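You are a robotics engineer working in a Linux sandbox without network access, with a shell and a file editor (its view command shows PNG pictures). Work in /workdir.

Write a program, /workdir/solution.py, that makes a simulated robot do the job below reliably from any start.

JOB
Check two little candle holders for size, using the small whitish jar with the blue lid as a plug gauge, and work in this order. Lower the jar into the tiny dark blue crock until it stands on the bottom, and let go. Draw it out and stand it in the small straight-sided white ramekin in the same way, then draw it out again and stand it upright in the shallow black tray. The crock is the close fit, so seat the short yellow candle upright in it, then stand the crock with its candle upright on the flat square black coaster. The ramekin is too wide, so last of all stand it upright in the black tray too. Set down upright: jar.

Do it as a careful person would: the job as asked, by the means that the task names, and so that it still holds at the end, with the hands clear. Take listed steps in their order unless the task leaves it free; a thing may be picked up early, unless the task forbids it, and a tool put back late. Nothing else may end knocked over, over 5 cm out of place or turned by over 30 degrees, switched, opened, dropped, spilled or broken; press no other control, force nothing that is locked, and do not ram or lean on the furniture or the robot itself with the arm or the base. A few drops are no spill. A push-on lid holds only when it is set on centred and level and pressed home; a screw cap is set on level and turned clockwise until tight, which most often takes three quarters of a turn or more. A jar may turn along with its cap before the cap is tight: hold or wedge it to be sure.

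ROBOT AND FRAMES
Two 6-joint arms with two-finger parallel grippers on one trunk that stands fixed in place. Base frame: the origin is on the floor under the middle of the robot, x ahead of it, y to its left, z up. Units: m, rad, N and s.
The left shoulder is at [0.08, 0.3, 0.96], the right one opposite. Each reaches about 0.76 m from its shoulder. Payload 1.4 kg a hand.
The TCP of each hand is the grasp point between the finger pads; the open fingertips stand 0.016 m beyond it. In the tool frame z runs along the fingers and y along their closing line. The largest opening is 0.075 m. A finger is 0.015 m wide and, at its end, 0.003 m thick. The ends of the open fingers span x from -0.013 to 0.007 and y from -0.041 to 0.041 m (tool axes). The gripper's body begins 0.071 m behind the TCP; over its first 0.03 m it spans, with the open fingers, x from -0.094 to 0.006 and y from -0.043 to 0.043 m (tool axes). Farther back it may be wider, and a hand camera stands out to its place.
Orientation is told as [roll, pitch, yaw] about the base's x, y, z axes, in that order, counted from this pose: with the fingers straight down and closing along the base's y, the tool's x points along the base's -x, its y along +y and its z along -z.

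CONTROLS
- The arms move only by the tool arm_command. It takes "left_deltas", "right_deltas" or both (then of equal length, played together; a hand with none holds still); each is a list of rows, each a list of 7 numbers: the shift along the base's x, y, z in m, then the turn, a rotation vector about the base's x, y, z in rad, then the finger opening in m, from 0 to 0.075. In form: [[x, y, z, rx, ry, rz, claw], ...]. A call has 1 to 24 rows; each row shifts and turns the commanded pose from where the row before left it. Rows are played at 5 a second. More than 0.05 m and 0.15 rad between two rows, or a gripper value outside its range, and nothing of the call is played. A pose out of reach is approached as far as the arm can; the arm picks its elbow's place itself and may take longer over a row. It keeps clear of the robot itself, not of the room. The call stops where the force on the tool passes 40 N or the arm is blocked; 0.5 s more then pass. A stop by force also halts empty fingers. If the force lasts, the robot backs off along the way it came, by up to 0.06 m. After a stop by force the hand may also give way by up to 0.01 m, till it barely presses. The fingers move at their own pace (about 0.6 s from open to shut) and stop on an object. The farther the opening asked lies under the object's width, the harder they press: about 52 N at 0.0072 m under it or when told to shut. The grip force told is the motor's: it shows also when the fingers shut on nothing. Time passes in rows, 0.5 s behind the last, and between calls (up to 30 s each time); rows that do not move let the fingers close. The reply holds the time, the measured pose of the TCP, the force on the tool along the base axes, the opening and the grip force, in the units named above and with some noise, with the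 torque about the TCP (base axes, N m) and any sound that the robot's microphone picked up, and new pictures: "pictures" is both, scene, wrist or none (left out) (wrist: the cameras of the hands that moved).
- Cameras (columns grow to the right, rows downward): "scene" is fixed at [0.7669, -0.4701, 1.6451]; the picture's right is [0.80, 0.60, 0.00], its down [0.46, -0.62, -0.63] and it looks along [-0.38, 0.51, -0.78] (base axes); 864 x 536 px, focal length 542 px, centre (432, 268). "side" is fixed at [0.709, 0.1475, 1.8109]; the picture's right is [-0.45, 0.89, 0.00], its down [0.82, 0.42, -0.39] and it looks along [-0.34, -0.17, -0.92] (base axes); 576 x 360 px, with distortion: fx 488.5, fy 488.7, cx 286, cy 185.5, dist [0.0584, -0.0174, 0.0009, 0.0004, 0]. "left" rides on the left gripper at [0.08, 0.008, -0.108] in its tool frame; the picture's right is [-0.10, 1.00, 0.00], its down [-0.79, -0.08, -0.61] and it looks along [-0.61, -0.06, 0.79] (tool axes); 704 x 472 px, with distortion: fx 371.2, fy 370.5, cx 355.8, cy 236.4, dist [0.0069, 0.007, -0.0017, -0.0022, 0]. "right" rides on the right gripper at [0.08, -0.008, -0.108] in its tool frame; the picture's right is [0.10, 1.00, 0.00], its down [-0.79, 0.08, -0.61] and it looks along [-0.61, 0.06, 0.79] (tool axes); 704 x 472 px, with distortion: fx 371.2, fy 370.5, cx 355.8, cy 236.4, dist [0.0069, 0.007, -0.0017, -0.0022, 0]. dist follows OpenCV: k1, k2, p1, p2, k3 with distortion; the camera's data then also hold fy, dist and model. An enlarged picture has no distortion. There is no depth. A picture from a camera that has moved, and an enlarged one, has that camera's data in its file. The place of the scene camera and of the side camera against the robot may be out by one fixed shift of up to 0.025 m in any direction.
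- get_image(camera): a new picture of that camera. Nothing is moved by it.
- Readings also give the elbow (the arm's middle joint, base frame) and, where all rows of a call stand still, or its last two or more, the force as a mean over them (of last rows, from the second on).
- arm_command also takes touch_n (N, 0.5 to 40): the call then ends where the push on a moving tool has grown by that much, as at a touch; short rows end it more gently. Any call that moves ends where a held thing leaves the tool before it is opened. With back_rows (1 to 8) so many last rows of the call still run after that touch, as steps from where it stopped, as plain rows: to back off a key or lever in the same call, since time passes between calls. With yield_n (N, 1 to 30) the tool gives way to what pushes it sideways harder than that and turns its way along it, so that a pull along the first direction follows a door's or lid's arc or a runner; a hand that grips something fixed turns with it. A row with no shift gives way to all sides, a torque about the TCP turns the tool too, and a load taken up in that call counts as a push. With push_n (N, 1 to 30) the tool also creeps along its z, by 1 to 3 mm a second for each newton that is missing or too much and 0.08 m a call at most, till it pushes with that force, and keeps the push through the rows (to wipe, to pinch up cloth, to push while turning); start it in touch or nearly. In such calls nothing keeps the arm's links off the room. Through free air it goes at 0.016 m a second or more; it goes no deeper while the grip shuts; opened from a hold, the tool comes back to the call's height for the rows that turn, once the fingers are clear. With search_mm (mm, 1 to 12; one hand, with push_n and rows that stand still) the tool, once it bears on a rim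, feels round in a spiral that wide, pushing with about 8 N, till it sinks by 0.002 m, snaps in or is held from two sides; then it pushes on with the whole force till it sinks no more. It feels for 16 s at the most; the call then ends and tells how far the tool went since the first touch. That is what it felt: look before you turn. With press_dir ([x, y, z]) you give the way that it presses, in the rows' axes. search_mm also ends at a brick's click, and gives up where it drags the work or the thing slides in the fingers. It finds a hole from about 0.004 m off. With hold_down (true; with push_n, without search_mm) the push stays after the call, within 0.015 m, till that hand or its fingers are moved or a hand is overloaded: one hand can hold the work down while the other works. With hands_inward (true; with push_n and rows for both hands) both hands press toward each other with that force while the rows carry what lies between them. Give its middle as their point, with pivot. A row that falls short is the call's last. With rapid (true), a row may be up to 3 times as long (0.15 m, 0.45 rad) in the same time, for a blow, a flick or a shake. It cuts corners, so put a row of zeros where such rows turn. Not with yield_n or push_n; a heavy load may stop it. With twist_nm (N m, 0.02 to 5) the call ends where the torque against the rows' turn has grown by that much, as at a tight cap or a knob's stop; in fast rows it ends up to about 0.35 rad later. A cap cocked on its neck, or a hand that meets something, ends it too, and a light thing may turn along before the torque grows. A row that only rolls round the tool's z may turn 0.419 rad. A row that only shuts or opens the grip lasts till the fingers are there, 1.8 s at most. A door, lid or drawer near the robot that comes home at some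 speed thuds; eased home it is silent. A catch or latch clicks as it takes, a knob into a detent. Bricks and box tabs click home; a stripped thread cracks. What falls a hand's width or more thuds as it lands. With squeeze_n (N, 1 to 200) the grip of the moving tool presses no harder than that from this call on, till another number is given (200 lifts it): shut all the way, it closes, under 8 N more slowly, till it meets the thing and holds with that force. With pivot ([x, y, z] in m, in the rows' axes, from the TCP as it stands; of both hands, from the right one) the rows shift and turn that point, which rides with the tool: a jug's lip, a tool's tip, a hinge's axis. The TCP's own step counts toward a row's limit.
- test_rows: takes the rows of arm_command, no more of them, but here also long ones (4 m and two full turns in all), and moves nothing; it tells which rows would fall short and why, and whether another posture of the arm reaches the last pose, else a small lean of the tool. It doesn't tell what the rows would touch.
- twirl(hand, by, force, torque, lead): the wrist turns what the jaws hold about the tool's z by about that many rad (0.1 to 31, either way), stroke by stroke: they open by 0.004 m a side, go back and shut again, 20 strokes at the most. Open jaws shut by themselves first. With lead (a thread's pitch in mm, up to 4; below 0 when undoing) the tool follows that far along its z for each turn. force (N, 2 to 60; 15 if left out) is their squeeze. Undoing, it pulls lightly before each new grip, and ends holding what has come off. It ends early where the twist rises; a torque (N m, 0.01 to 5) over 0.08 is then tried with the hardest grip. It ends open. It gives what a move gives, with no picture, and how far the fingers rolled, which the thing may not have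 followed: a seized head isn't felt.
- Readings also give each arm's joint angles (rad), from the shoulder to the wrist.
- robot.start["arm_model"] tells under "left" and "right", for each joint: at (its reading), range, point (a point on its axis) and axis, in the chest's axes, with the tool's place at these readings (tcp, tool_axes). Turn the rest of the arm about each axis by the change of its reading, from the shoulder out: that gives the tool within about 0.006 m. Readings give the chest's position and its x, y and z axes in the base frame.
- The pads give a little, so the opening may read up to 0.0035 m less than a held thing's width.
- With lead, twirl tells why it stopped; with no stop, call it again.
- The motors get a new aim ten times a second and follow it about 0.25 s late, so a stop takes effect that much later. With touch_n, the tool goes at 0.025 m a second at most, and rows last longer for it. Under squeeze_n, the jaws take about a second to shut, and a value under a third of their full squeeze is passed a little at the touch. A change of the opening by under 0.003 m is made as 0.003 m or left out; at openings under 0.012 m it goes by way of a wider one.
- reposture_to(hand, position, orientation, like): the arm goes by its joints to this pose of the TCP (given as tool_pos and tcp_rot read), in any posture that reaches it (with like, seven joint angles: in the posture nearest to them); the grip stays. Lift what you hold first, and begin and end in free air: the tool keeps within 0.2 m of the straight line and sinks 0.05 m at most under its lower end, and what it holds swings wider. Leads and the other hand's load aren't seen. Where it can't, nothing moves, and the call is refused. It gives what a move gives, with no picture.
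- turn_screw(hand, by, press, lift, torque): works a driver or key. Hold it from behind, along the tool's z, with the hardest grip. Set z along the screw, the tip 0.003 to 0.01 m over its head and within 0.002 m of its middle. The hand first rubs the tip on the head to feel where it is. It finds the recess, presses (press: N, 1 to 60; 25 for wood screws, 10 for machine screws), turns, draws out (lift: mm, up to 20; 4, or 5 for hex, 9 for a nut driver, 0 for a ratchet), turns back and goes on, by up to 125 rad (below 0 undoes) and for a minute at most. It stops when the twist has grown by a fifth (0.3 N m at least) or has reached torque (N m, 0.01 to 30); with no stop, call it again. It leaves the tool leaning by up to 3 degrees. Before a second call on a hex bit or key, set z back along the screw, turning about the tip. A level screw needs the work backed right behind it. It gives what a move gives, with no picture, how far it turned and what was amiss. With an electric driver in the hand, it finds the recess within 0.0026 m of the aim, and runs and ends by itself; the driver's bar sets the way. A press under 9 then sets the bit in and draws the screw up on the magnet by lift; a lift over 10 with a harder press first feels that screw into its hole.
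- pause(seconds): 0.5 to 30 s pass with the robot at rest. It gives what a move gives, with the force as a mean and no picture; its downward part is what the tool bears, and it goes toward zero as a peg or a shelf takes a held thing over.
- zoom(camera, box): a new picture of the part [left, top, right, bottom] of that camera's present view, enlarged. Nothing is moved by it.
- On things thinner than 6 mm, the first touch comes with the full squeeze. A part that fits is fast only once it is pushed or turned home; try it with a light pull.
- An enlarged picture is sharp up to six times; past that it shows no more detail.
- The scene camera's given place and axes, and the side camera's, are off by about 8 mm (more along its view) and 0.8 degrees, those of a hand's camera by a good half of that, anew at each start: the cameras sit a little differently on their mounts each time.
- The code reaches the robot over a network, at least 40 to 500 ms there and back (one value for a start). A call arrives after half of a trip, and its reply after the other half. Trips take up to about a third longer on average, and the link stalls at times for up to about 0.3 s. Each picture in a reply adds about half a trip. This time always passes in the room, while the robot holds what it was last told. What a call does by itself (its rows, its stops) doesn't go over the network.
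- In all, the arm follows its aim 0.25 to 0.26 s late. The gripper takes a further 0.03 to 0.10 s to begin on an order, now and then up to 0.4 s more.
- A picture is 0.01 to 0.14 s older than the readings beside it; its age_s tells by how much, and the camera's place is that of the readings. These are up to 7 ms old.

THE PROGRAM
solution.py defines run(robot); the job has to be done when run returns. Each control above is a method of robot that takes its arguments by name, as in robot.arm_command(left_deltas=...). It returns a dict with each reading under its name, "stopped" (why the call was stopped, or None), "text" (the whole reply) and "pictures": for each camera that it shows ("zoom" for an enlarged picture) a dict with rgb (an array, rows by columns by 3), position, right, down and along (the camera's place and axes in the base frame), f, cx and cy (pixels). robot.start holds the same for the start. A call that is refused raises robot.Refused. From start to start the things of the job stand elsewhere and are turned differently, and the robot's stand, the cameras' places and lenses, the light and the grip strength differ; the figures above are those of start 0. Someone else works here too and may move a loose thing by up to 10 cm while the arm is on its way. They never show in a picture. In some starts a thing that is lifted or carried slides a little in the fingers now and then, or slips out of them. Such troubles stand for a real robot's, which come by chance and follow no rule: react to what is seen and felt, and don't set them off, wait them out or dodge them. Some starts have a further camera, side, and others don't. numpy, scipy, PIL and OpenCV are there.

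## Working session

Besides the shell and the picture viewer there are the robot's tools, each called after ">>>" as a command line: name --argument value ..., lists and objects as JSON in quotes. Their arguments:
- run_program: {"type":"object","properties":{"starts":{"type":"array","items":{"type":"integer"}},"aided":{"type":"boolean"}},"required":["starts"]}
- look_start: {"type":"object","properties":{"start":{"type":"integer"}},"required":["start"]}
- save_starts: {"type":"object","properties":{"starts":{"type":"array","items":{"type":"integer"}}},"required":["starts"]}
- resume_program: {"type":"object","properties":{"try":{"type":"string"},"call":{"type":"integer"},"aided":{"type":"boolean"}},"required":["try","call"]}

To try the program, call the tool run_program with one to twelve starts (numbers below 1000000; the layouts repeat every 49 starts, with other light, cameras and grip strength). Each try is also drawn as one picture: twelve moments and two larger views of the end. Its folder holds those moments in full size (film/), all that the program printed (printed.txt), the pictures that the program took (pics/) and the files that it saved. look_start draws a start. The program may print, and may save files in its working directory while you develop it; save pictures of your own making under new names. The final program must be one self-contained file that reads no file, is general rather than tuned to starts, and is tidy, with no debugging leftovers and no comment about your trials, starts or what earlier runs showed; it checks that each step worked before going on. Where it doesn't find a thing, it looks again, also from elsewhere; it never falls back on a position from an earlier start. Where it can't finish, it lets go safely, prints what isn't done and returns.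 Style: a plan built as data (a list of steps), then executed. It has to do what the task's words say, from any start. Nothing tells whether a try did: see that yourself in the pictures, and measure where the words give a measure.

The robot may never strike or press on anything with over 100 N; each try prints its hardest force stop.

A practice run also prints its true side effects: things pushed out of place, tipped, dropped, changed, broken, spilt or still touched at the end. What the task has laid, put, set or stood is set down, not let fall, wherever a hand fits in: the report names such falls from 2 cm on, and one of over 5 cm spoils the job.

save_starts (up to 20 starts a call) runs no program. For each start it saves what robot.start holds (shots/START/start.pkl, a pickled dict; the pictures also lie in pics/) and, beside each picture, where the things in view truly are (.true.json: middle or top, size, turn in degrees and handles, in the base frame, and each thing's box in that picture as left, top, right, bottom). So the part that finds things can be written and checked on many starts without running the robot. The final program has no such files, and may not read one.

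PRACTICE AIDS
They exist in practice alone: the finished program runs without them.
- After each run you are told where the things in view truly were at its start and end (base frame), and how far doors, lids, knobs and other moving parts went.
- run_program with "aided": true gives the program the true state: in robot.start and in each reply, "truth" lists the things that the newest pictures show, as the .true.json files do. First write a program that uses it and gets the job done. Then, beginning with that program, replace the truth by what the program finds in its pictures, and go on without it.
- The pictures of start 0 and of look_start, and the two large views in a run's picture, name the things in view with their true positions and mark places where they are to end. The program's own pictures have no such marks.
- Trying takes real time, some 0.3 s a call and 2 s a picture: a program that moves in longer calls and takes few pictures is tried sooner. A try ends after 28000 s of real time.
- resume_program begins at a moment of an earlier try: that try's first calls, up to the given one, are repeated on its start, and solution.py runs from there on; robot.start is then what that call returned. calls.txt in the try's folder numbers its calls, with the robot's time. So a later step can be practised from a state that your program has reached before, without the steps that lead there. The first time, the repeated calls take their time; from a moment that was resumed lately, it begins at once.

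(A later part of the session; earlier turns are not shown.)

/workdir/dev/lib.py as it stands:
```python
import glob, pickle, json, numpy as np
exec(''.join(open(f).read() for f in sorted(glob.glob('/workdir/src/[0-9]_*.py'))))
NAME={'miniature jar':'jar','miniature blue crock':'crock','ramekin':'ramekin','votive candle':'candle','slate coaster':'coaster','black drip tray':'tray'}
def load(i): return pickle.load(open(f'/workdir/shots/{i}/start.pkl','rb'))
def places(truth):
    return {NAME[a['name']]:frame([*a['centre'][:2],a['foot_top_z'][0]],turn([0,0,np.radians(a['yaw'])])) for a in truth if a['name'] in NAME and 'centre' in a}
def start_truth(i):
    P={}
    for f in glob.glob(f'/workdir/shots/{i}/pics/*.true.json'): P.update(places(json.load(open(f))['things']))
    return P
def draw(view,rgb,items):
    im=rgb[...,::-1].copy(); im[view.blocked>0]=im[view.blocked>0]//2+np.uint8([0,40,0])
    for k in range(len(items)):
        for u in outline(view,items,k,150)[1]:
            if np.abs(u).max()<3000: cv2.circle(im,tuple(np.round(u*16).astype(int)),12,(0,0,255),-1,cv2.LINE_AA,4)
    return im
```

```bash
cd /workdir; grep -h FINAL runs/037_*/dbg.txt; grep -v '^  c' runs/037_start99/dbg.txt | cut -c1-230 | awk '/MOVE .* candle > crock/{p=1} p' | head -150
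```

```text
FINAL jar/tra[-69 -9 29] t0 ram/tra[37 4 9] t0 can/cro[2 1 3] t0 cro/coa[-2 -0 32] t0
FINAL jar/tra[-74 10 29] t0 ram/tra[43 2 9] t0 can/cro[-1 -1 3] t0 cro/coa[8 -5 32] t0
FINAL jar/tra[74 3 29] t0 ram/tra[-39 5 9] t0 can/cro[-1 -1 3] t0 cro/coa[-7 -1 32] t0
FINAL jar/tra[-69 5 29] t0 ram/tra[46 8 9] t0 can/cro[1 0 3] t0 cro/coa[-8 -0 32] t0
FINAL jar/tra[-60 17 29] t0 ram/tra[40 -5 9] t0 can/cro[0 0 3] t0 cro/coa[-3 1 32] t0
FINAL jar/tra[74 -12 29] t0 ram/tra[-36 4 9] t0 can/cro[0 1 3] t0 cro/coa[6 2 32] t0
FINAL jar/tra[75 -6 29] t0 ram/tra[-40 4 9] t0 can/cro[1 2 3] t0 cro/coa[2 2 32] t0
FINAL jar/tra[48 21 29] t0 ram/tra[-44 20 9] t0 can/cro[1 -1 3] t0 cro/coa[-1 9 32] t0
FINAL jar/tra[-71 -11 29] t0 ram/tra[40 3 9] t0 can/cro[-0 -1 3] t0 cro/coa[-7 -6 32] t0
FINAL jar/tra[-50 -6 29] t0 ram/tra[44 -11 9] t0 can/cro[-1 -1 3] t0 cro/coa[4 -7 32] t0
FINAL jar/tra[-49 -12 29] t0 ram/tra[42 0 9] t0 can/cro[-0 1 3] t0 cro/coa[2 -2 32] t0
FINAL jar/tra[47 -13 29] t0 ram/tra[-217 -218 5] t0 can/cro[0 9 -3] t91 cro/coa[137 95 23] t89
MOVE right candle > crock [0 0 0] tilt 55 effort 1.1 
W11 c144 unseen [] moved [] maperr ram[-14 -6] cro[-13 -6] can[-14 -5] tra[-14 -6] coa[-14 -7] jar[-14 -4]
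L26 c145 r candle: ram 0.91/0.9 cro 0.81/1.0 can 0.83/1.0 tra 0.88/0.5 coa 0.96/0.5 jar 0.91/0.6 | jump[-2.9 -0.3 1.7][-0.0 -0.2 0.1] 0.6s 
L27 c148 r candle: ram 0.77/0.4 cro 0.88/0.8 can 0.78/1.0 tra 0.78/0.4 coa 0.96/0.5 jar 0.94/0.3 | jump[-0.2 0.9 -1.1][-0.2 0.1 0.2] 0.6s 
L28 c151 r candle: ram 0.91/0.3 cro 0.83/0.7 can 0.87/1.0 tra 0.90/0.4 coa 0.94/0.4 | jump[-0.8 0.3 0.4][-0.1 0.1 0.1] 0.5s 
W12 c156 unseen [] moved [] maperr ram[-14 -6] cro[-12 -5] tra[-14 -6] coa[-13 -7] jar[-14 -3]
L29 c157 r crock: can 0.99/0.8 cro 0.97/0.4 | jump[1.5 1.4 -1.4][0.1 0.0 0.1] slip[-0.4 -0.0 -0.8] lean2.0 rel[-31.5 29.1 87.7] true[-32 29 88] 0.3s 
L30 c160 r crock: can 0.97/0.8 ram 1.00/0.2 cro 0.93/0.6 | jump[0.3 0.1 -0.0][-0.1 0.1 0.1] slip[0.3 -0.1 -0.8] lean0.4 rel[-15.2 10.6 68.9] true[-16 11 69] 0.4s 
L31 c163 r crock: can 0.97/0.8 cro 0.96/0.5 tra 0.00/0.0 | jump[-0.2 0.2 0.0][0.0 0.1 0.1] slip[0.3 0.1 -0.3] lean0.1 rel[-0.7 -0.5 57.8] true[-1 -1 58] 0.4s 
L32 c166 r crock: can 0.98/0.4 cro 0.91/0.6 tra 0.00/0.0 | jump[-0.3 0.1 0.1][-0.0 0.1 0.1] slip[-0.4 0.1 1.3] lean2.0 rel[-0.1 -0.7 40.2] true[-1 -1 41] 0.4s 
L33 c175 r candle: ram 0.94/0.5 cro 0.94/0.8 can 0.00/0.5 | jump[0.6 -2.1 -0.0][-0.2 0.0 -0.0] z6.1 lean2.2 0.4s 
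MOVE right crock > coaster [0 0 0] tilt 50 effort 0.7 
W13 c177 unseen [] moved [] maperr ram[-13 -6] cro[-12 -5] tra[-14 -6] coa[-13 -7] jar[-14 -3] can[-14 -5]
L34 c178 r crock: ram 0.95/0.6 cro 0.93/1.0 can 0.00/0.5 | jump[0.8 0.1 0.8][0.0 -0.1 0.2] 0.4s 
L35 c182 r crock: ram 0.92/0.5 cro 0.90/0.9 can 0.00/0.5 | jump[-0.4 1.6 0.6][-0.1 0.3 0.2] 0.4s 
L36 c185 r crock: ram 0.82/0.3 cro 0.77/1.0 tra 0.00/0.0 can 1.00/0.5 | jump[-0.3 0.4 -0.9][-0.0 0.0 0.2] 0.4s 
  TEXT time_s: 304.7 | left_tool_pos: [0.1621, 0.5463, 1.0577] | left_tcp_rot: [-0.078, -0.53, 1.316] | left_ft_force: [0.3, -0.9, 0.5] | left_moment: [-0.01, -0.02, 0.03] | left_opening: 0.0747 | left_grip_force: 0.0 | left_joint
SETBACK c190 the crock has slipped out of the fingers
HUNT c197 crock 0.43 [597 -134 908] [0.30 -0.95 0.00] true [609 -130 907] 88
HUNT c198 candle 0.11 [608 -314 907] [-0.05 0.11 -0.99] true [606 -120 904] 91
W14 c198 unseen ['crock', 'candle'] moved [] maperr ram[-12 -6] tra[-14 -6] coa[-13 -7] jar[-14 -3] cro[-9 -68] can[-6 -78] crock axis[0.00 -0.00 1.00] truetilt 88 candle axis[0.00 -0.00 1.00] truetilt 91
HUNT c203 crock 0.51 [598 -132 910] [0.33 -0.94 -0.07] true [609 -130 907] 88
HUNT c205 candle 0.37 [757 -165 905] [-0.00 -0.00 -1.00] true [606 -120 904] 91
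W15 c205 unseen ['crock', 'candle'] moved [] maperr ram[-12 -6] tra[-14 -6] coa[-13 -7] jar[-14 -3] cro[-9 -68] can[-6 -78] crock axis[0.00 -0.00 1.00] truetilt 88 candle axis[0.00 -0.00 1.00] truetilt 91
HUNT c210 crock 0.41 [598 -133 908] [-0.63 0.78 -0.00] true [609 -130 907] 88
HUNT c211 candle 0.08 [578 -109 900] [0.91 -0.41 0.00] true [606 -120 904] 91
W16 c211 unseen ['crock', 'candle'] moved [] maperr ram[-12 -6] tra[-14 -6] coa[-13 -7] jar[-14 -3] cro[-9 -68] can[-6 -78] crock axis[0.00 -0.00 1.00] truetilt 88 candle axis[0.00 -0.00 1.00] truetilt 91
HUNT c215 crock 0.00 true [609 -130 907] 88
HUNT c215 candle 0.00 true [606 -120 904] 91
W17 c215 unseen ['crock', 'candle'] moved [] maperr ram[-12 -6] tra[-14 -6] coa[-13 -7] jar[-14 -3] cro[-9 -68] can[-6 -78] crock axis[0.00 -0.00 1.00] truetilt 88 candle axis[0.00 -0.00 1.00] truetilt 91
HUNT c218 crock 0.88 [596 -134 908] [-0.39 0.92 -0.00] true [609 -130 907] 88
HUNT c218 candle 0.00 true [606 -120 904] 91
W18 c218 unseen [] moved ['crock[7 38]', 'candle[5 43]'] maperr ram[-12 -6] tra[-14 -6] coa[-13 -7] jar[-14 -3] cro[-13 -4] can[-11 -12] crock axis[-0.39 0.92 -0.00] truetilt 88 candle axis[-0.39 0.92 -0.00] truetilt 91
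MOVE left crock > None [475 0 880] tilt -40 effort 9.7 
W19 c220 unseen [] moved [] maperr ram[-12 -6] tra[-14 -6] coa[-13 -7] jar[-14 -3] cro[-13 -4] can[-11 -12] crock axis[-0.39 0.92 -0.00] truetilt 88 candle axis[-0.39 0.92 -0.00] truetilt 91
L37 c221 l crock: ram 0.96/0.5 coa 0.98/0.9 cro 0.74/1.0 can 0.60/0.7 | jump[2.8 -1.1 -1.5][1.1 -0.6 0.1] z20.0 lean82.3 0.4s 
SETBACK c221 the left hand has no room to work with the crock there
HUNT c225 crock 0.83 [596 -134 908] [-0.38 0.92 0.00] true [609 -130 907] 88
HUNT c226 candle 0.10 [581 -92 900] [0.85 0.53 0.00] true [606 -120 904] 91
W20 c226 unseen [] moved ['crock[-4 -5]', 'candle[-1 5]'] maperr ram[-13 -6] tra[-14 -6] coa[-13 -8] jar[-14 -3] cro[-13 -4] can[-9 -8] crock axis[-0.38 0.92 0.00] truetilt 88 candle axis[-0.25 0.96 -0.10] truetilt 91
MOVE left crock > None [475 0 880] tilt -40 effort 9.8 
W21 c229 unseen [] moved [] maperr ram[-13 -6] tra[-14 -6] coa[-13 -8] jar[-14 -3] cro[-13 -4] can[-9 -8] crock axis[-0.38 0.92 0.00] truetilt 88 candle axis[-0.25 0.96 -0.10] truetilt 91
L38 c230 l crock: ram 0.95/0.4 coa 0.98/0.9 cro 0.72/0.9 can 0.41/0.8 | jump[-1.4 -3.4 -0.5][0.7 -0.4 -0.2] z26.5 lean89.2 0.4s 
L39 c234 l crock: ram 0.96/0.7 coa 0.95/0.6 cro 0.73/0.9 can 0.20/0.9 | jump[1.6 1.9 -0.5][0.2 0.1 0.1] z25.2 lean87.9 0.5s 
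SETBACK c234 the left hand has no room to work with the crock there
HUNT c240 crock 0.81 [596 -134 908] [-0.37 0.93 0.00] true [609 -130 907] 88
HUNT c242 candle 0.37 [756 -165 905] [-0.00 0.00 -1.00] true [606 -120 904] 91
W22 c242 unseen [] moved ['crock[0 0]', 'candle[2 1]'] maperr ram[-13 -7] tra[-14 -6] coa[-14 -8] jar[-14 -3] cro[-13 -4] can[-8 -6] crock axis[-0.37 0.93 0.00] truetilt 88 candle axis[-0.17 0.98 -0.12] truetilt 91
MOVE left crock > None [425 25 880] tilt -40 effort 10.7 
W23 c245 unseen [] moved [] maperr ram[-13 -7] tra[-14 -6] coa[-14 -8] jar[-14 -3] cro[-13 -4] can[-8 -6] crock axis[-0.37 0.93 0.00] truetilt 88 candle axis[-0.17 0.98 -0.12] truetilt 91
L40 c246 l None: ram 0.95/0.7 tra 0.80/0.1 coa 1.00/0.7 cro 0.78/0.9 can 0.87/0.6 | jump[-9.8 -0.3 -4.2][5.1 -1.4 -3.4] 1.6s 
MOVE left crock > None [475 0 880] tilt -40 effort 13.1 
W24 c251 unseen [] moved [] maperr ram[-13 -6] tra[-14 -5] coa[-13 -8] jar[-14 -3] cro[-12 -5] can[-10 -8] crock axis[-0.30 0.95 -0.01] truetilt 88 candle axis[-0.37 0.93 -0.10] truetilt 91
L41 c252 r None: ram 0.90/0.6 tra 0.88/0.3 coa 0.97/0.7 cro 0.77/1.0 can 0.96/0.3 | jump[-14.5 -8.8 2.3][-2.6 0.2 1.0] 1.7s 
MOVE right crock > None [425 -225 880] tilt 90 effort 21.4 LYING
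W25 c254 unseen [] moved [] maperr ram[-11 -6] tra[-13 -6] coa[-12 -7] jar[-14 -3] cro[-13 -5] can[-13 -9] crock axis[-0.32 0.95 0.02] truetilt 88 candle axis[-0.28 0.96 -0.09] truetilt 91
L42 c255 r crock: ram 0.78/0.5 tra 0.00/0.0 coa 0.00/0.0 jar 0.00/0.0 cro 0.69/0.9 can 0.00/0.0 | jump[0.3 0.1 -1.8][-0.6 0.3 -0.1] z25.8 lean88.3 0.4s 
L43 c261 r crock: ram 0.82/0.5 tra 0.00/0.0 coa 0.87/0.1 jar 0.00/0.0 cro 0.86/0.9 can 0.00/0.0 | jump[-0.9 0.6 -0.5][-0.5 -0.1 0.1] z25.2 lean89.9 0.4s 
L44 c267 r crock: ram 0.76/0.4 tra 0.00/0.0 cro 0.72/1.0 can 0.83/0.1 | jump[-2.3 -0.8 -1.4][-0.4 0.0 -0.2] z25.6 lean89.2 0.3s 
  TEXT time_s: 638.3 | left_tool_pos: [0.1615, 0.5414, 1.0571] | left_tcp_rot: [-0.084, -0.527, 1.313] | left_ft_force: [-0.8, 0.0, -0.3] | left_moment: [0.03, 0.0, 0.04] | left_opening: 0.0747 | left_grip_force: 0.0 | left_joint 
SETBACK c278 the crock has slipped out of the fingers
HUNT c284 crock 0.89 [612 -122 908] [-0.49 0.87 -0.00] true [626 -118 907] 89
HUNT c286 candle 0.36 [758 -165 905] [-0.01 -0.00 -1.00] true [622 -110 904] 91
W26 c286 unseen [] moved ['crock[8 16]', 'candle[7 16]'] maperr ram[-13 -8] tra[-13 -6] coa[-12 -7] jar[-14 -3] cro[-14 -4] can[-10 -5] crock axis[-0.49 0.87 -0.00] truetilt 89 candle axis[-0.35 0.93 -0.12] truetilt 91
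MOVE left crock > None [475 0 880] tilt -40 effort 12.7 
W27 c289 unseen [] moved [] maperr ram[-13 -8] tra[-13 -6] coa[-12 -7] jar[-14 -3] cro[-14 -4] can[-10 -5] crock axis[-0.49 0.87 -0.00] truetilt 89 candle axis[-0.35 0.93 -0.12] truetilt 91
L45 c290 l crock: ram 0.99/0.6 coa 0.45/1.0 cro 0.72/0.9 can 0.21/0.6 | jump[0.9 -2.3 -1.3][1.0 -0.3 -0.3] z20.7 lean82.9 0.3s 
SETBACK c290 the left hand has no room to work with the crock there
HUNT c294 crock 0.91 [612 -122 908] [-0.47 0.88 -0.01] true [626 -118 907] 89
HUNT c295 candle 0.06 [506 -103 900] [-1.00 -0.02 0.01] true [622 -110 904] 91
W28 c295 unseen [] moved ['crock[-2 -3]', 'candle[-1 2]'] maperr ram[-13 -8] tra[-13 -6] coa[-12 -7] jar[-14 -3] cro[-14 -4] can[-9 -3] crock axis[-0.47 0.88 -0.01] truetilt 89 candle axis[-0.27 0.93 -0.26] truetilt 91
MOVE left crock > None [475 0 880] tilt -40 effort 9.8 
W29 c298 unseen [] moved [] maperr ram[-13 -8] tra[-13 -6] coa[-12 -7] jar[-14 -3] cro[-14 -4] can[-9 -3] crock axis[-0.47 0.88 -0.01] truetilt 89 candle axis[-0.27 0.93 -0.26] truetilt 91
L46 c299 l crock: ram 1.00/0.6 coa 0.98/0.9 cro 0.56/0.8 can 0.21/0.6 | jump[1.0 -0.4 -0.8][0.7 -0.4 0.3] z26.7 lean89.4 0.4s 
L47 c304 l crock: ram 0.92/0.8 coa 0.97/0.6 cro 0.85/0.7 can 0.40/0.7 | jump[-0.1 -0.3 0.4][0.1 0.1 -0.1] z25.3 lean88.1 0.4s 
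SETBACK c304 the left hand has no room to work with the crock there
HUNT c310 crock 0.92 [612 -122 908] [-0.47 0.88 0.00] true [626 -118 907] 89
HUNT c312 candle 0.36 [758 -165 905] [0.00 -0.00 -1.00] true [622 -110 904] 91
W30 c312 unseen [] moved ['crock[-1 0]', 'candle[1 0]'] maperr ram[-12 -6] tra[-13 -6] coa[-12 -8] jar[-14 -3] cro[-14 -4] can[-8 -2] crock axis[-0.47 0.88 0.00] truetilt 89 candle axis[-0.22 0.93 -0.30] truetilt 91
MOVE right crock > None [500 -175 880] tilt -40 effort 11.7 
W31 c315 unseen [] moved [] maperr ram[-12 -6] tra[-13 -6] coa[-12 -8] jar[-14 -3] cro[-14 -4] can[-8 -2] crock axis[-0.47 0.88 0.00] truetilt 89 candle axis[-0.22 0.93 -0.30] truetilt 91
L48 c316 l None: ram 0.96/1.0 coa 1.00/1.0 cro 0.35/0.4 can 0.78/0.5 | jump[-6.5 0.7 -5.7][5.0 -2.0 -3.5] 1.4s 
MOVE right crock > None [500 -175 880] tilt -40 effort 12.8 
W32 c321 unseen [] moved [] maperr ram[-12 -5] tra[-13 -6] coa[-11 -7] jar[-14 -3] cro[-14 -4] can[-10 -6] crock axis[-0.47 0.88 0.00] truetilt 89 candle axis[-0.44 0.87 -0.20] truetilt 91
L49 c322 r None: ram 0.89/1.0 coa 0.79/1.0 cro 0.74/0.9 can 0.54/0.1 | jump[-12.5 -6.3 1.3][-2.4 0.5 1.3] 1.4s 
MOVE left crock > None [450 25 880] tilt -40 effort 11.6 
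W33 c326 unseen [] moved [] maperr ram[-12 -4] tra[-13 -6] coa[-12 -6] jar[-14 -3] cro[-13 -4] can[-8 -9] crock axis[-0.46 0.89 -0.02] truetilt 89 candle axis[-0.46 0.87 -0.17] truetilt 91
L50 c327 l crock: ram 0.99/0.6 coa 0.99/0.9 cro 0.70/0.9 can 0.51/0.7 | jump[0.4 -0.8 -0.6][1.0 -0.3 0.2] z26.6 lean89.4 0.4s 
L51 c331 l crock: ram 0.93/0.8 coa 0.97/0.6 cro 0.81/0.8 can 0.52/0.6 | jump[0.2 -0.3 0.4][0.0 0.0 -0.0] z25.3 lean88.2 0.4s 
SETBACK c331 the left hand has no room to work with the crock there
HUNT c337 crock 0.88 [612 -122 908] [-0.47 0.88 0.00] true [626 -118 907] 89
HUNT c338 candle 0.06 [506 -98 900] [-0.88 0.48 0.00] true [622 -110 904] 91
W34 c338 unseen [] moved ['crock[-2 -2]', 'candle[-4 1]'] maperr ram[-12 -5] tra[-13 -6] coa[-12 -6] jar[-14 -3] cro[-14 -4] can[-13 -6] crock axis[-0.47 0.88 0.00] truetilt 89 candle axis[-0.46 0.86 -0.24] truetilt 91
MOVE left crock > None [475 0 880] tilt -40 effort 10.4 
W35 c341 unseen [] moved [] maperr ram[-12 -5] tra[-13 -6] coa[-12 -6] jar[-14 -3] cro[-14 -4] can[-13 -6] crock axis[-0.47 0.88 0.00] truetilt 89 candle axis[-0.46 0.86 -0.24] truetilt 91
L52 c342 l crock: ram 1.00/0.6 coa 0.98/1.0 cro 0.56/0.9 can 0.51/0.7 | jump[-0.3 -1.5 -0.5][0.6 -0.2 -0.2] z26.6 lean89.3 0.4s 
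L53 c346 l crock: ram 0.93/0.8 coa 0.97/0.6 cro 0.85/0.7 can 0.47/0.6 | jump[0.5 0.5 -0.6][0.2 -0.0 0.1] z25.1 lean87.9 0.4s 
SETBACK c346 the left hand has no room to work with the crock there
HUNT c352 crock 0.91 [612 -122 908] [-0.47 0.88 0.00] true [626 -118 907] 89
HUNT c353 candle 0.05 [500 -103 900] [-0.96 -0.27 -0.00] true [622 -110 904] 91
W36 c353 unseen [] moved ['crock[-1 -1]', 'candle[-0 -0]'] maperr ram[-12 -6] tra[-13 -6] coa[-12 -7] jar[-14 -3] cro[-14 -4] can[-12 -6] crock axis[-0.47 0.88 0.00] truetilt 89 candle axis[-0.42 0.87 -0.27] truetilt 91
MOVE left crock > None [475 0 880] tilt -40 effort 10.2 
W37 c356 unseen [] moved [] maperr ram[-12 -6] tra[-13 -6] coa[-12 -7] jar[-14 -3] cro[-14 -4] can[-12 -6] crock axis[-0.47 0.88 0.00] truetilt 89 candle axis[-0.42 0.87 -0.27] truetilt 91
L54 c357 l crock: ram 1.00/0.6 coa 0.98/1.0 cro 0.70/0.8 can 0.54/0.7 | jump[0.0 -1.8 -0.5][0.7 -0.4 0.0] z26.6 lean89.4 0.4s 
L55 c363 l crock: ram 0.94/0.8 coa 0.96/0.5 cro 0.88/0.7 can 0.70/0.8 | jump[-0.2 -0.6 -0.8][0.1 0.1 -0.1] z25.4 lean88.2 0.4s 
SETBACK c363 the left hand has no room to work with the crock there
HUNT c369 crock 0.90 [612 -122 908] [-0.47 0.88 0.00] true [626 -118 907] 89
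HUNT c370 candle 0.11 [741 -254 905] [-0.00 -0.00 -1.00] true [622 -110 904] 91
W38 c370 unseen [] moved ['crock[-2 -0]', 'candle[1 -4]'] maperr ram[-11 -6] tra[-13 -6] coa[-12 -7] jar[-14 -3] cro[-14 -4] can[-12 -7] crock axis[-0.47 0.88 0.00] truetilt 89 candle axis[-0.45 0.87 -0.20] truetilt 91
MOVE left crock > None [425 25 880] tilt -40 effort 16.0 
W39 c373 unseen [] moved [] maperr ram[-11 -6] tra[-13 -6] coa[-12 -7] jar[-14 -3] cro[-14 -4] can[-12 -7] crock axis[-0.47 0.88 0.00] truetilt 89 candle axis[-0.45 0.87 -0.20] truetilt 91
L56 c374 l None: ram 0.96/0.5 tra 0.72/0.3 coa 1.00/0.7 jar 0.34/0.8 cro 0.72/0.4 can 0.88/0.3 | jump[-13.1 -2.4 -4.0][4.9 0.6 -3.3] 2.0s 
MOVE right crock > None [500 -175 880] tilt -40 effort 9.2 
W40 c378 unseen [] moved [] maperr ram[-12 -6] tra[-13 -5] coa[-12 -7] jar[-14 -3] cro[-11 -3] can[-12 -7] crock axis[-0.52 0.85 -0.01] truetilt 89 candle axis[-0.49 0.85 -0.18] truetilt 91
L57 c379 r None: ram 0.96/0.5 coa 0.98/1.0 cro 0.71/1.0 can 0.99/0.0 | jump[-11.0 -7.7 0.9][-2.0 1.7 1.2] 1.4s 
MOVE right crock > None [425 75 880] tilt -50 effort 23.7 LYING
W41 c381 unseen [] moved [] maperr ram[-12 -6] tra[-13 -5] coa[-13 -6] jar[-14 -3] cro[-12 -4] can[-10 -9] crock axis[-0.46 0.89 -0.00] truetilt 89 candle axis[-0.51 0.84 -0.17] truetilt 91
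L58 c382 r crock: ram 0.97/0.8 coa 0.97/0.7 cro 0.67/0.9 can 0.80/0.8 | jump[-3.8 4.9 -1.2][-0.6 -1.8 0.1] z26.3 lean88.9 0.4s 
SETBACK c382 the right hand has no room to work with the crock there
HUNT c386 crock 0.88 [612 -122 908] [-0.46 0.89 0.00] true [626 -118 907] 89
HUNT c388 candle 0.38 [755 -165 905] [0.00 0.00 -1.00] true [622 -110 904] 91
W42 c388 unseen [] moved ['crock[-1 -0]', 'candle[1 -1]'] maperr ram[-10 -6] tra[-13 -5] coa[-12 -7] jar[-14 -3] cro[-14 -4] can[-11 -8] crock axis[-0.46 0.89 0.00] truetilt 89 candle axis[-0.43 0.89 -0.12] truetilt 91
MOVE right crock > None [425 75 880] tilt -50 effort 26.6 LYING
W43 c391 unseen [] moved [] maperr ram[-10 -6] tra[-13 -5] coa[-12 -7] jar[-14 -3] cro[-14 -4] can[-11 -8] crock axis[-0.46 0.89 0.00] truetilt 89 candle axis[-0.43 0.89 -0.12] truetilt 91
L59 c392 r crock: ram 0.97/0.6 coa 0.97/0.8 cro 0.73/0.9 can 0.79/0.7 | jump[-0.7 -0.0 0.2][-0.5 -0.4 0.2] z26.4 lean88.9 0.4s 
SETBACK c392 the right hand has no room to work with the crock there
HUNT c396 crock 0.86 [612 -122 908] [-0.46 0.89 0.00] true [626 -118 907] 89
HUNT c397 candle 0.12 [741 -258 905] [-0.00 -0.01 -1.00] true [622 -110 904] 91
W44 c397 unseen [] moved ['crock[-1 0]', 'candle[1 -1]'] maperr ram[-10 -7] tra[-13 -5] coa[-12 -7] jar[-14 -3] cro[-14 -4] can[-11 -8] crock axis[-0.46 0.89 0.00] truetilt 89 candle axis[-0.43 0.90 -0.11] truetilt 91
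MOVE right crock > None [425 75 880] tilt -60 effort 27.1 LYING
W45 c400 unseen [] moved [] maperr ram[-10 -7] tra[-13 -5] coa[-12 -7] jar[-14 -3] cro[-14 -4] can[-11 -8] crock axis[-0.46 0.89 0.00] truetilt 89 candle axis[-0.43 0.90 -0.11] truetilt 91
L60 c401 r crock: ram 0.98/0.6 coa 0.95/0.5 cro 0.78/0.9 can 0.77/0.7 | jump[-0.5 0.1 0.7][-0.2 -0.3 0.2] z25.9 lean89.2 0.4s 
SETBACK c401 the right hand has no room to work with the crock there
HUNT c405 crock 0.88 [613 -122 908] [-0.46 0.89 0.00] true [626 -118 907] 89
HUNT c407 candle 0.37 [756 -165 905] [-0.00 0.00 -1.00] true [622 -110 904] 91
W46 c407 unseen [] moved ['crock[-2 2]', 'candle[2 -1]'] maperr ram[-10 -7] tra[-13 -5] coa[-12 -7] jar[-14 -3] cro[-13 -4] can[-11 -8] crock axis[-0.46 0.89 0.00] truetilt 89 candle axis[-0.42 0.90 -0.09] truetilt 91
MOVE left crock > None [425 25 880] tilt -40 effort 14.4 
W47 c410 unseen [] moved [] maperr ram[-10 -7] tra[-13 -5] coa[-12 -7] jar[-14 -3] cro[-13 -4] can[-11 -8] crock axis[-0.46 0.89 0.00] truetilt 89 candle axis[-0.42 0.90 -0.09] truetilt 91
L61 c411 l None: ram 0.94/0.8 tra 0.96/0.1 coa 1.00/0.5 cro 0.71/1.0 can 0.81/0.6 | jump[-8.3 0.2 -4.1][5.1 -1.0 -3.6] 1.7s 
MOVE left crock > None [475 0 880] tilt -40 effort 15.7 
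W48 c416 unseen [] moved [] maperr ram[-11 -6] tra[-13 -6] coa[-12 -8] jar[-14 -3] cro[-13 -3] can[-11 -7] crock axis[-0.41 0.91 -0.01] truetilt 89 candle axis[-0.45 0.89 -0.11] truetilt 91
L62 c417 r None: ram 0.92/1.0 coa 0.95/1.0 cro 0.71/1.0 can 0.36/0.1 | jump[-12.3 -6.8 0.8][-2.1 0.9 1.2] 1.4s 
MOVE left crock > None [475 0 880] tilt -40 effort 10.9 
W49 c421 unseen [] moved [] maperr ram[-10 -6] tra[-13 -6] coa[-12 -7] jar[-14 -3] cro[-12 -5] can[-11 -7] crock axis[-0.45 0.89 -0.02] truetilt 89 candle axis[-0.45 0.89 -0.11] truetilt 91
L63 c422 l crock: ram 0.98/0.6 coa 0.98/1.0 cro 0.80/0.8 can 0.77/0.7 | jump[1.7 -1.3 -1.8][1.0 -0.4 0.0] z26.5 lean89.5 0.4s 
L64 c427 l crock: ram 0.92/0.8 coa 0.97/0.6 cro 0.85/0.7 can 0.75/0.8 | jump[-0.0 0.1 -1.4][0.1 0.2 -0.0] z25.3 lean88.2 0.4s 
SETBACK c427 the left hand has no room to work with the crock there
FINAL jar/tra[47 -13 29] t0 ram/tra[-217 -218 5] t0 can/cro[0 9 -3] t91 cro/coa[137 95 23] t89
```

View /workdir/runs/037_start99/film.png

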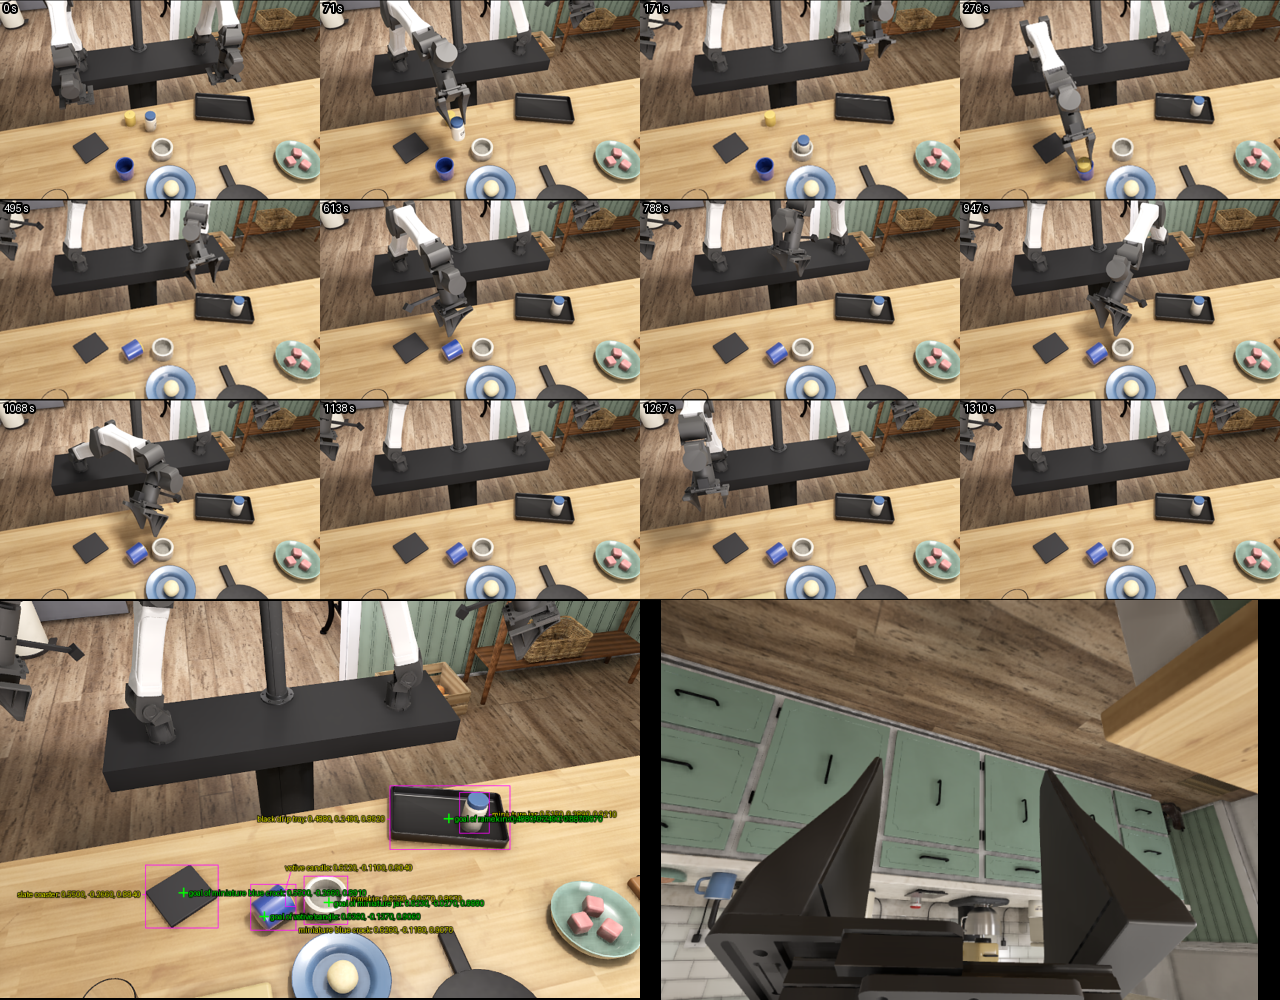

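```bash
cd /workdir && awk '/^L36 /,/^HUNT c197/' runs/037_start99/dbg.txt | cut -c1-200; echo; awk '/^L43 /,/^HUNT c284/' runs/037_start99/dbg.txt | cut -c1-200; cat dev/dw.py; cat dev/mo.py; cat dev/rs.sh; cat dev/resume.py 2>/dev/null; cat dev/drop.py
```

```text
L36 c185 r crock: ram 0.82/0.3 cro 0.77/1.0 tra 0.00/0.0 can 1.00/0.5 | jump[-0.3 0.4 -0.9][-0.0 0.0 0.2] 0.4s 
  c186 t298 r n6 d[0.0 0.0 0.0] got[0.3 -0.4 0.3] F[-5 -0 0] o55.0 g33 
  c187 t299 r n2 d[-0.1 -0.0 15.0] got[-4.3 -0.9 4.5] F[-6 -1 -3] o55.0 g32 
  c188 t300 r n2 d[4.2 0.8 15.1] got[2.4 0.7 5.5] F[-13 -2 -5] o55.0 g32 
  c189 t301 r n1 d[1.8 0.1 9.9] got[4.8 -0.2 11.8] F[7 2 1] o55.0 g32 
  c190 t305 r n20 d[-186.9 -104.0 10.2] got[-65.0 -29.0 18.5] F[-6 -1 -2] o6.9 g0 stopped in row 7 (right hand): the held thing left the tool; the commanded pose is now the measured one
  TEXT time_s: 304.7 | left_tool_pos: [0.1621, 0.5463, 1.0577] | left_tcp_rot: [-0.078, -0.53, 1.316] | left_ft_force: [0.3, -0.9, 0.5] | left_moment: [-0.01, -0.02, 0.03] | left_opening: 0.0747 | lef
SETBACK c190 the crock has slipped out of the fingers
  c191 t307 r n4 d[0.0 0.0 0.0] got[-0.1 0.4 0.2] F[0 0 0] o75.0 g0 
  c192 t309 r n7 d[-59.7 7.7 44.5] got[-56.7 7.1 43.4] F[7 0 2] o75.0 g0 
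  c193 t315 r n24 d[-277.1 -268.8 27.1] got[-278.0 -269.5 26.6] F[2 1 -0] o75.0 g0 
  c194 t317 r n10 d[-115.3 -74.5 12.6] got[-117.8 -73.4 12.6] F[1 2 -4] o75.0 g0 
HUNT c197 crock 0.43 [597 -134 908] [0.30 -0.95 0.00] true [609 -130 907] 88

L43 c261 r crock: ram 0.82/0.5 tra 0.00/0.0 coa 0.87/0.1 jar 0.00/0.0 cro 0.86/0.9 can 0.00/0.0 | jump[-0.9 0.6 -0.5][-0.5 -0.1 0.1] z25.2 lean89.9 0.4s 
  c262 t621 r n2 d[14.7 7.4 -13.5] got[12.2 7.3 -16.1] F[-7 -3 -0] o75.0 g0 
  c263 t622 r n1 d[7.7 2.2 -2.9] got[2.8 0.2 -5.1] F[-12 -4 -1] o75.0 g0 
  c264 t622 r n1 d[4.9 2.0 2.2] got[0.5 -0.5 0.6] F[6 2 6] o75.0 g0 
  c265 t623 r n1 d[4.4 2.5 1.6] got[-0.5 0.6 -0.3] F[-11 -4 0] o75.0 g0 
  c266 t624 r n1 d[4.9 1.9 1.9] got[7.0 2.9 1.4] F[7 2 5] o75.0 g0 
L44 c267 r crock: ram 0.76/0.4 tra 0.00/0.0 cro 0.72/1.0 can 0.83/0.1 | jump[-2.3 -0.8 -1.4][-0.4 0.0 -0.2] z25.6 lean89.2 0.3s 
  c268 t626 r n1 d[2.3 -1.4 1.5] got[0.2 0.4 -0.3] F[-5 0 2] o75.0 g0 
  c269 t627 r n1 d[3.8 -4.1 3.0] got[3.1 -1.1 1.1] F[-10 -3 -2] o75.0 g0 
  c270 t628 r n1 d[0.7 -3.0 1.9] got[5.8 -3.9 0.5] F[-13 -4 -2] o75.0 g0 
  c271 t628 r n1 d[-5.1 0.9 1.4] got[-1.3 0.3 -0.2] F[8 3 3] o75.0 g0 
  c272 t629 r n1 d[-3.8 0.6 1.6] got[-0.4 0.7 0.5] F[12 4 4] o75.0 g0 
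  c273 t630 r n1 d[-3.4 -0.1 1.1] got[-7.9 -1.6 -1.3] F[-7 -3 -2] o75.0 g0 
  c274 t631 r n1 d[4.4 1.5 2.4] got[4.1 1.0 3.4] F[5 2 2] o75.0 g0 
  c275 t634 r n6 d[0.0 0.0 0.0] got[-0.4 -0.2 0.8] F[-4 -2 -0] o54.5 g32 
  c276 t635 r n2 d[-0.0 -0.0 15.0] got[-3.0 -1.1 12.1] F[-11 -4 -4] o54.5 g32 
  c277 t636 r n1 d[3.0 1.1 9.5] got[3.6 1.4 11.1] F[-12 -4 -3] o55.2 g0 
  c278 t638 r n20 d[-160.1 -111.8 2.7] got[4.0 0.2 11.3] F[-1 -1 0] o0.7 g0 stopped in row 1 (right hand): the held thing left the tool; the commanded pose is now the measured one
  TEXT time_s: 638.3 | left_tool_pos: [0.1615, 0.5414, 1.0571] | left_tcp_rot: [-0.084, -0.527, 1.313] | left_ft_force: [-0.8, 0.0, -0.3] | left_moment: [0.03, 0.0, 0.04] | left_opening: 0.0747 | left
SETBACK c278 the crock has slipped out of the fingers
  c279 t640 r n4 d[0.0 0.0 0.0] got[-1.3 -0.2 -1.4] F[-6 -1 -2] o75.0 g0 
  c280 t642 r n7 d[-53.2 -24.8 46.4] got[-54.7 -23.3 39.9] F[10 4 4] o75.0 g0 
  c281 t648 r n24 d[-220.0 -235.0 35.4] got[-215.9 -237.5 42.8] F[2 1 0] o75.0 g0 
  c282 t652 r n16 d[-176.2 -147.1 34.2] got[-178.5 -144.3 32.8] F[1 2 -4] o75.0 g0 
HUNT c284 crock 0.89 [612 -122 908] [-0.49 0.87 -0.00] true [626 -118 907] 89
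from lib import *
import sys,types
def restore_w(f):
    b,pic,blocked,camera,names,k,truth,calls=pickle.load(open(f,'rb'))
    B=Bench.__new__(Bench); B.__dict__.update(pickle.loads(b)); B.hands=[]
    v=View(pic); v.blocked=blocked
    B.first_view=View(pickle.load(open(f.split('looks/')[0]+'moves.pkl','rb'))['pictures']['scene']); B.last_view=v if np.allclose(camera,B.camera) else B.first_view
    return B,v,pic,camera,names,k,truth,calls
if __name__=='__main__':
    B,v,pic,camera,names,k,truth,calls=restore_w(sys.argv[1])
    for n in B.places:
        it=[(SHAPES[q],inverse(camera)@p) for q,p in B.places.items()]
        q,f=B.examine(v,camera,B.group(n),B.places[n]); print(n,'old',np.round(match(v,it,list(B.places).index(n)),2),'examined %.2f'%q,np.round(twist_between(B.places[n],f)*1000))
    a=draw(v,pic['rgb'],[(SHAPES[q],inverse(camera)@p) for q,p in B.places.items()])
    print(B.watch(v,camera,names,**k))
    b=draw(v,pic['rgb'],[(SHAPES[q],inverse(camera)@p) for q,p in B.places.items()])
    cv2.imwrite('/tmp/d.png',np.hstack([a,b]))
import sys, cv2, numpy as np
# mo.py out cols scale files...
out,cols,sc=sys.argv[1],int(sys.argv[2]),float(sys.argv[3])
ims=[cv2.imread(f) for f in sys.argv[4:]]
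ims=[cv2.resize(i,None,fx=sc,fy=sc,interpolation=cv2.INTER_AREA if sc<1 else cv2.INTER_CUBIC) for i in ims]
H=max(i.shape[0] for i in ims);W=max(i.shape[1] for i in ims)
rows=(len(ims)+cols-1)//cols
m=np.zeros((rows*H,cols*W,3),np.uint8)
for k,(i,f) in enumerate(zip(ims,sys.argv[4:])):
    cv2.putText(i,f.split('/')[-1][:-4],(4,14),0,0.5,(0,0,255),1)
    m[k//cols*H:k//cols*H+i.shape[0],k%cols*W:k%cols*W+i.shape[1]]=i
cv2.imwrite(out,m)
#!/bin/bash
# brief recovery story of runs
for d in /workdir/runs/$1*/; do echo "== $(basename $d)"; awk '/^DROP|^SETBACK/{p=1} p' $d/dbg.txt | grep -E '^(DROP|SETBACK|HUNT|MOVE|RECOV|UPRIGHT|Traceback|.*Error)' | cut -c1-${2:-130} | head -${3:-24}; done


# ======== development: go on from a moment of an earlier try at which the hands are parked and a thing has fallen
_run3=run
class _Resumed:
    def __init__(s,r,start): s.r=r; s.start=start; s.Refused=r.Refused
    def __getattr__(s,k): return getattr(s.r,k)
def _ready(s):
    a=s.robot.pause(seconds=0.5)
    for h in s.hands: h.take_readings(a)
    b=pickle.loads(pickle.load(open('/workdir/runs/%s/looks/w%03d.pkl'%(_WHAT[0],int(_WHAT[1])),'rb'))[0])
    s.bench.__dict__.update(b); v=View(pickle.load(open('/workdir/runs/%s/looks/w003.pkl'%_WHAT[0],'rb'))[1])
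    keep=s.bench.places; s.bench.places=pickle.loads(pickle.load(open('/workdir/runs/%s/looks/w003.pkl'%_WHAT[0],'rb'))[0])['places']
    s.planner.find_table_spots(s.bench.first_view); s.bench.places=keep
    s.made=set(PLAN[:int(_WHAT[2])]); s.survey()
Worker.get_ready=_ready
_co=Worker.carry_out
def _carry(s,step,put_aside):
    _co(s,step,put_aside); _say('RECOVERED'); raise SystemExit
Worker.carry_out=_carry
def run(robot):
    start=pickle.load(open('/workdir/runs/%s/moves.pkl'%_WHAT[0],'rb'))
    try: _run3(_Resumed(robot,start))
    except SystemExit: print('recovered')


# ======== development: open the fingers during a carry, to practise finding and standing up a fallen thing
_cmd=Hand.command
def _command(h,rows,**o):
    st=_D.drop; rng=st['rng']
    if h.load and h.held==st['what'] and not st['done'] and len(rows)>=20 and h.laden:
        st['carry']+=1
        if st['carry']>=st['at']:
            k=int(rng.integers(3,17)); rows=np.array(rows)[:k+2]; w=h.opening+0.006
            d=[[*map(float,r),0.0 if i<k else w] for i,r in enumerate(rows)]
            h.take_readings(h.robot.arm_command(**{h.side+'_deltas':d})); st['done']=1
            _say('DROP',h.held,'row',k,_f((h.pose@h.load[h.held])[:3,3],1000,0))
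            return _cmd(h,np.zeros((5,6)))
    return _cmd(h,rows,**o)
Hand.command=_command
_co=Worker.carry_out
def _carry(s,step,put_aside):
    st=_D.drop
    if st['done']==1:
        st['done']=2
        if all(t.get('tilt',0)<8 for t in _D.truth.values()) and st['tries']<4: st.update(done=0,tries=st['tries']+1); _say('UPRIGHT, again')
    _co(s,step,put_aside)
    if st['done']: _say('RECOVERED'); raise SystemExit
Worker.carry_out=_carry
_run2=run
def run(robot):
    rng=np.random.default_rng(int(abs(robot.start['left_tool_pos'][0])*1e6)+_SEED)
    _D.drop=dict(rng=rng,what=_WHAT[rng.integers(len(_WHAT))],done=0,carry=0,tries=0); _D.drop['at']=rng.choice([1,1,2,2,3]) if _D.drop['what']=='jar' else 1
    try: _run2(robot)
    except SystemExit: print('recovered')
```

```bash
cd /workdir && python dev/mo.py /tmp/m99.png 3 0.6 runs/037_start99/looks/036.jpg runs/037_start99/looks/037.jpg runs/037_start99/looks/039.jpg runs/037_start99/looks/043.jpg runs/037_start99/looks/044.jpg runs/037_start99/looks/047.jpg; cat dev/tp.py
```

```text
from lib import *
import types,time,sys
for i in range(int(sys.argv[1]),40,2):
    rb=types.SimpleNamespace(start=load(i)); H=[Hand(rb,h) for h in ('left','right')]; B=Bench(rb,H); v=View(rb.start['pictures']['scene']); B.places=start_truth(i); B.level_camera(v); pl=Planner(B,H); pl.find_table_spots(v); B.places=start_truth(i); out=[]; t=time.time()
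    for step in PLAN:
        for k in range(4):
            m=pl.next_move(step); g=pl.goal(m.holder,m.spot)
            tilt=np.degrees(lean(inverse(m.grip.seat)@frame(axes=DOWN)))
            a=pl.efforts(m.grip.hand,m.name,B.places[m.name],m.grip.seat,B.depth(m.name,B.places[m.name])).min(); b=pl.efforts(m.grip.hand,m.name,g,m.grip.seat,B.depth(m.name,g)).min()
            out.append('%s%s>%s%.0f:%.0f,%.0f'%(m.grip.hand.side[0].upper(),m.name[:3],(m.holder or '___')[:3],tilt,a,b))
            B.put(B.group(m.name),g)
            if m.holder: break
    print(i,len(pl.table_spots),'%.0fs'%(time.time()-t),' '.join(out),flush=True)
```

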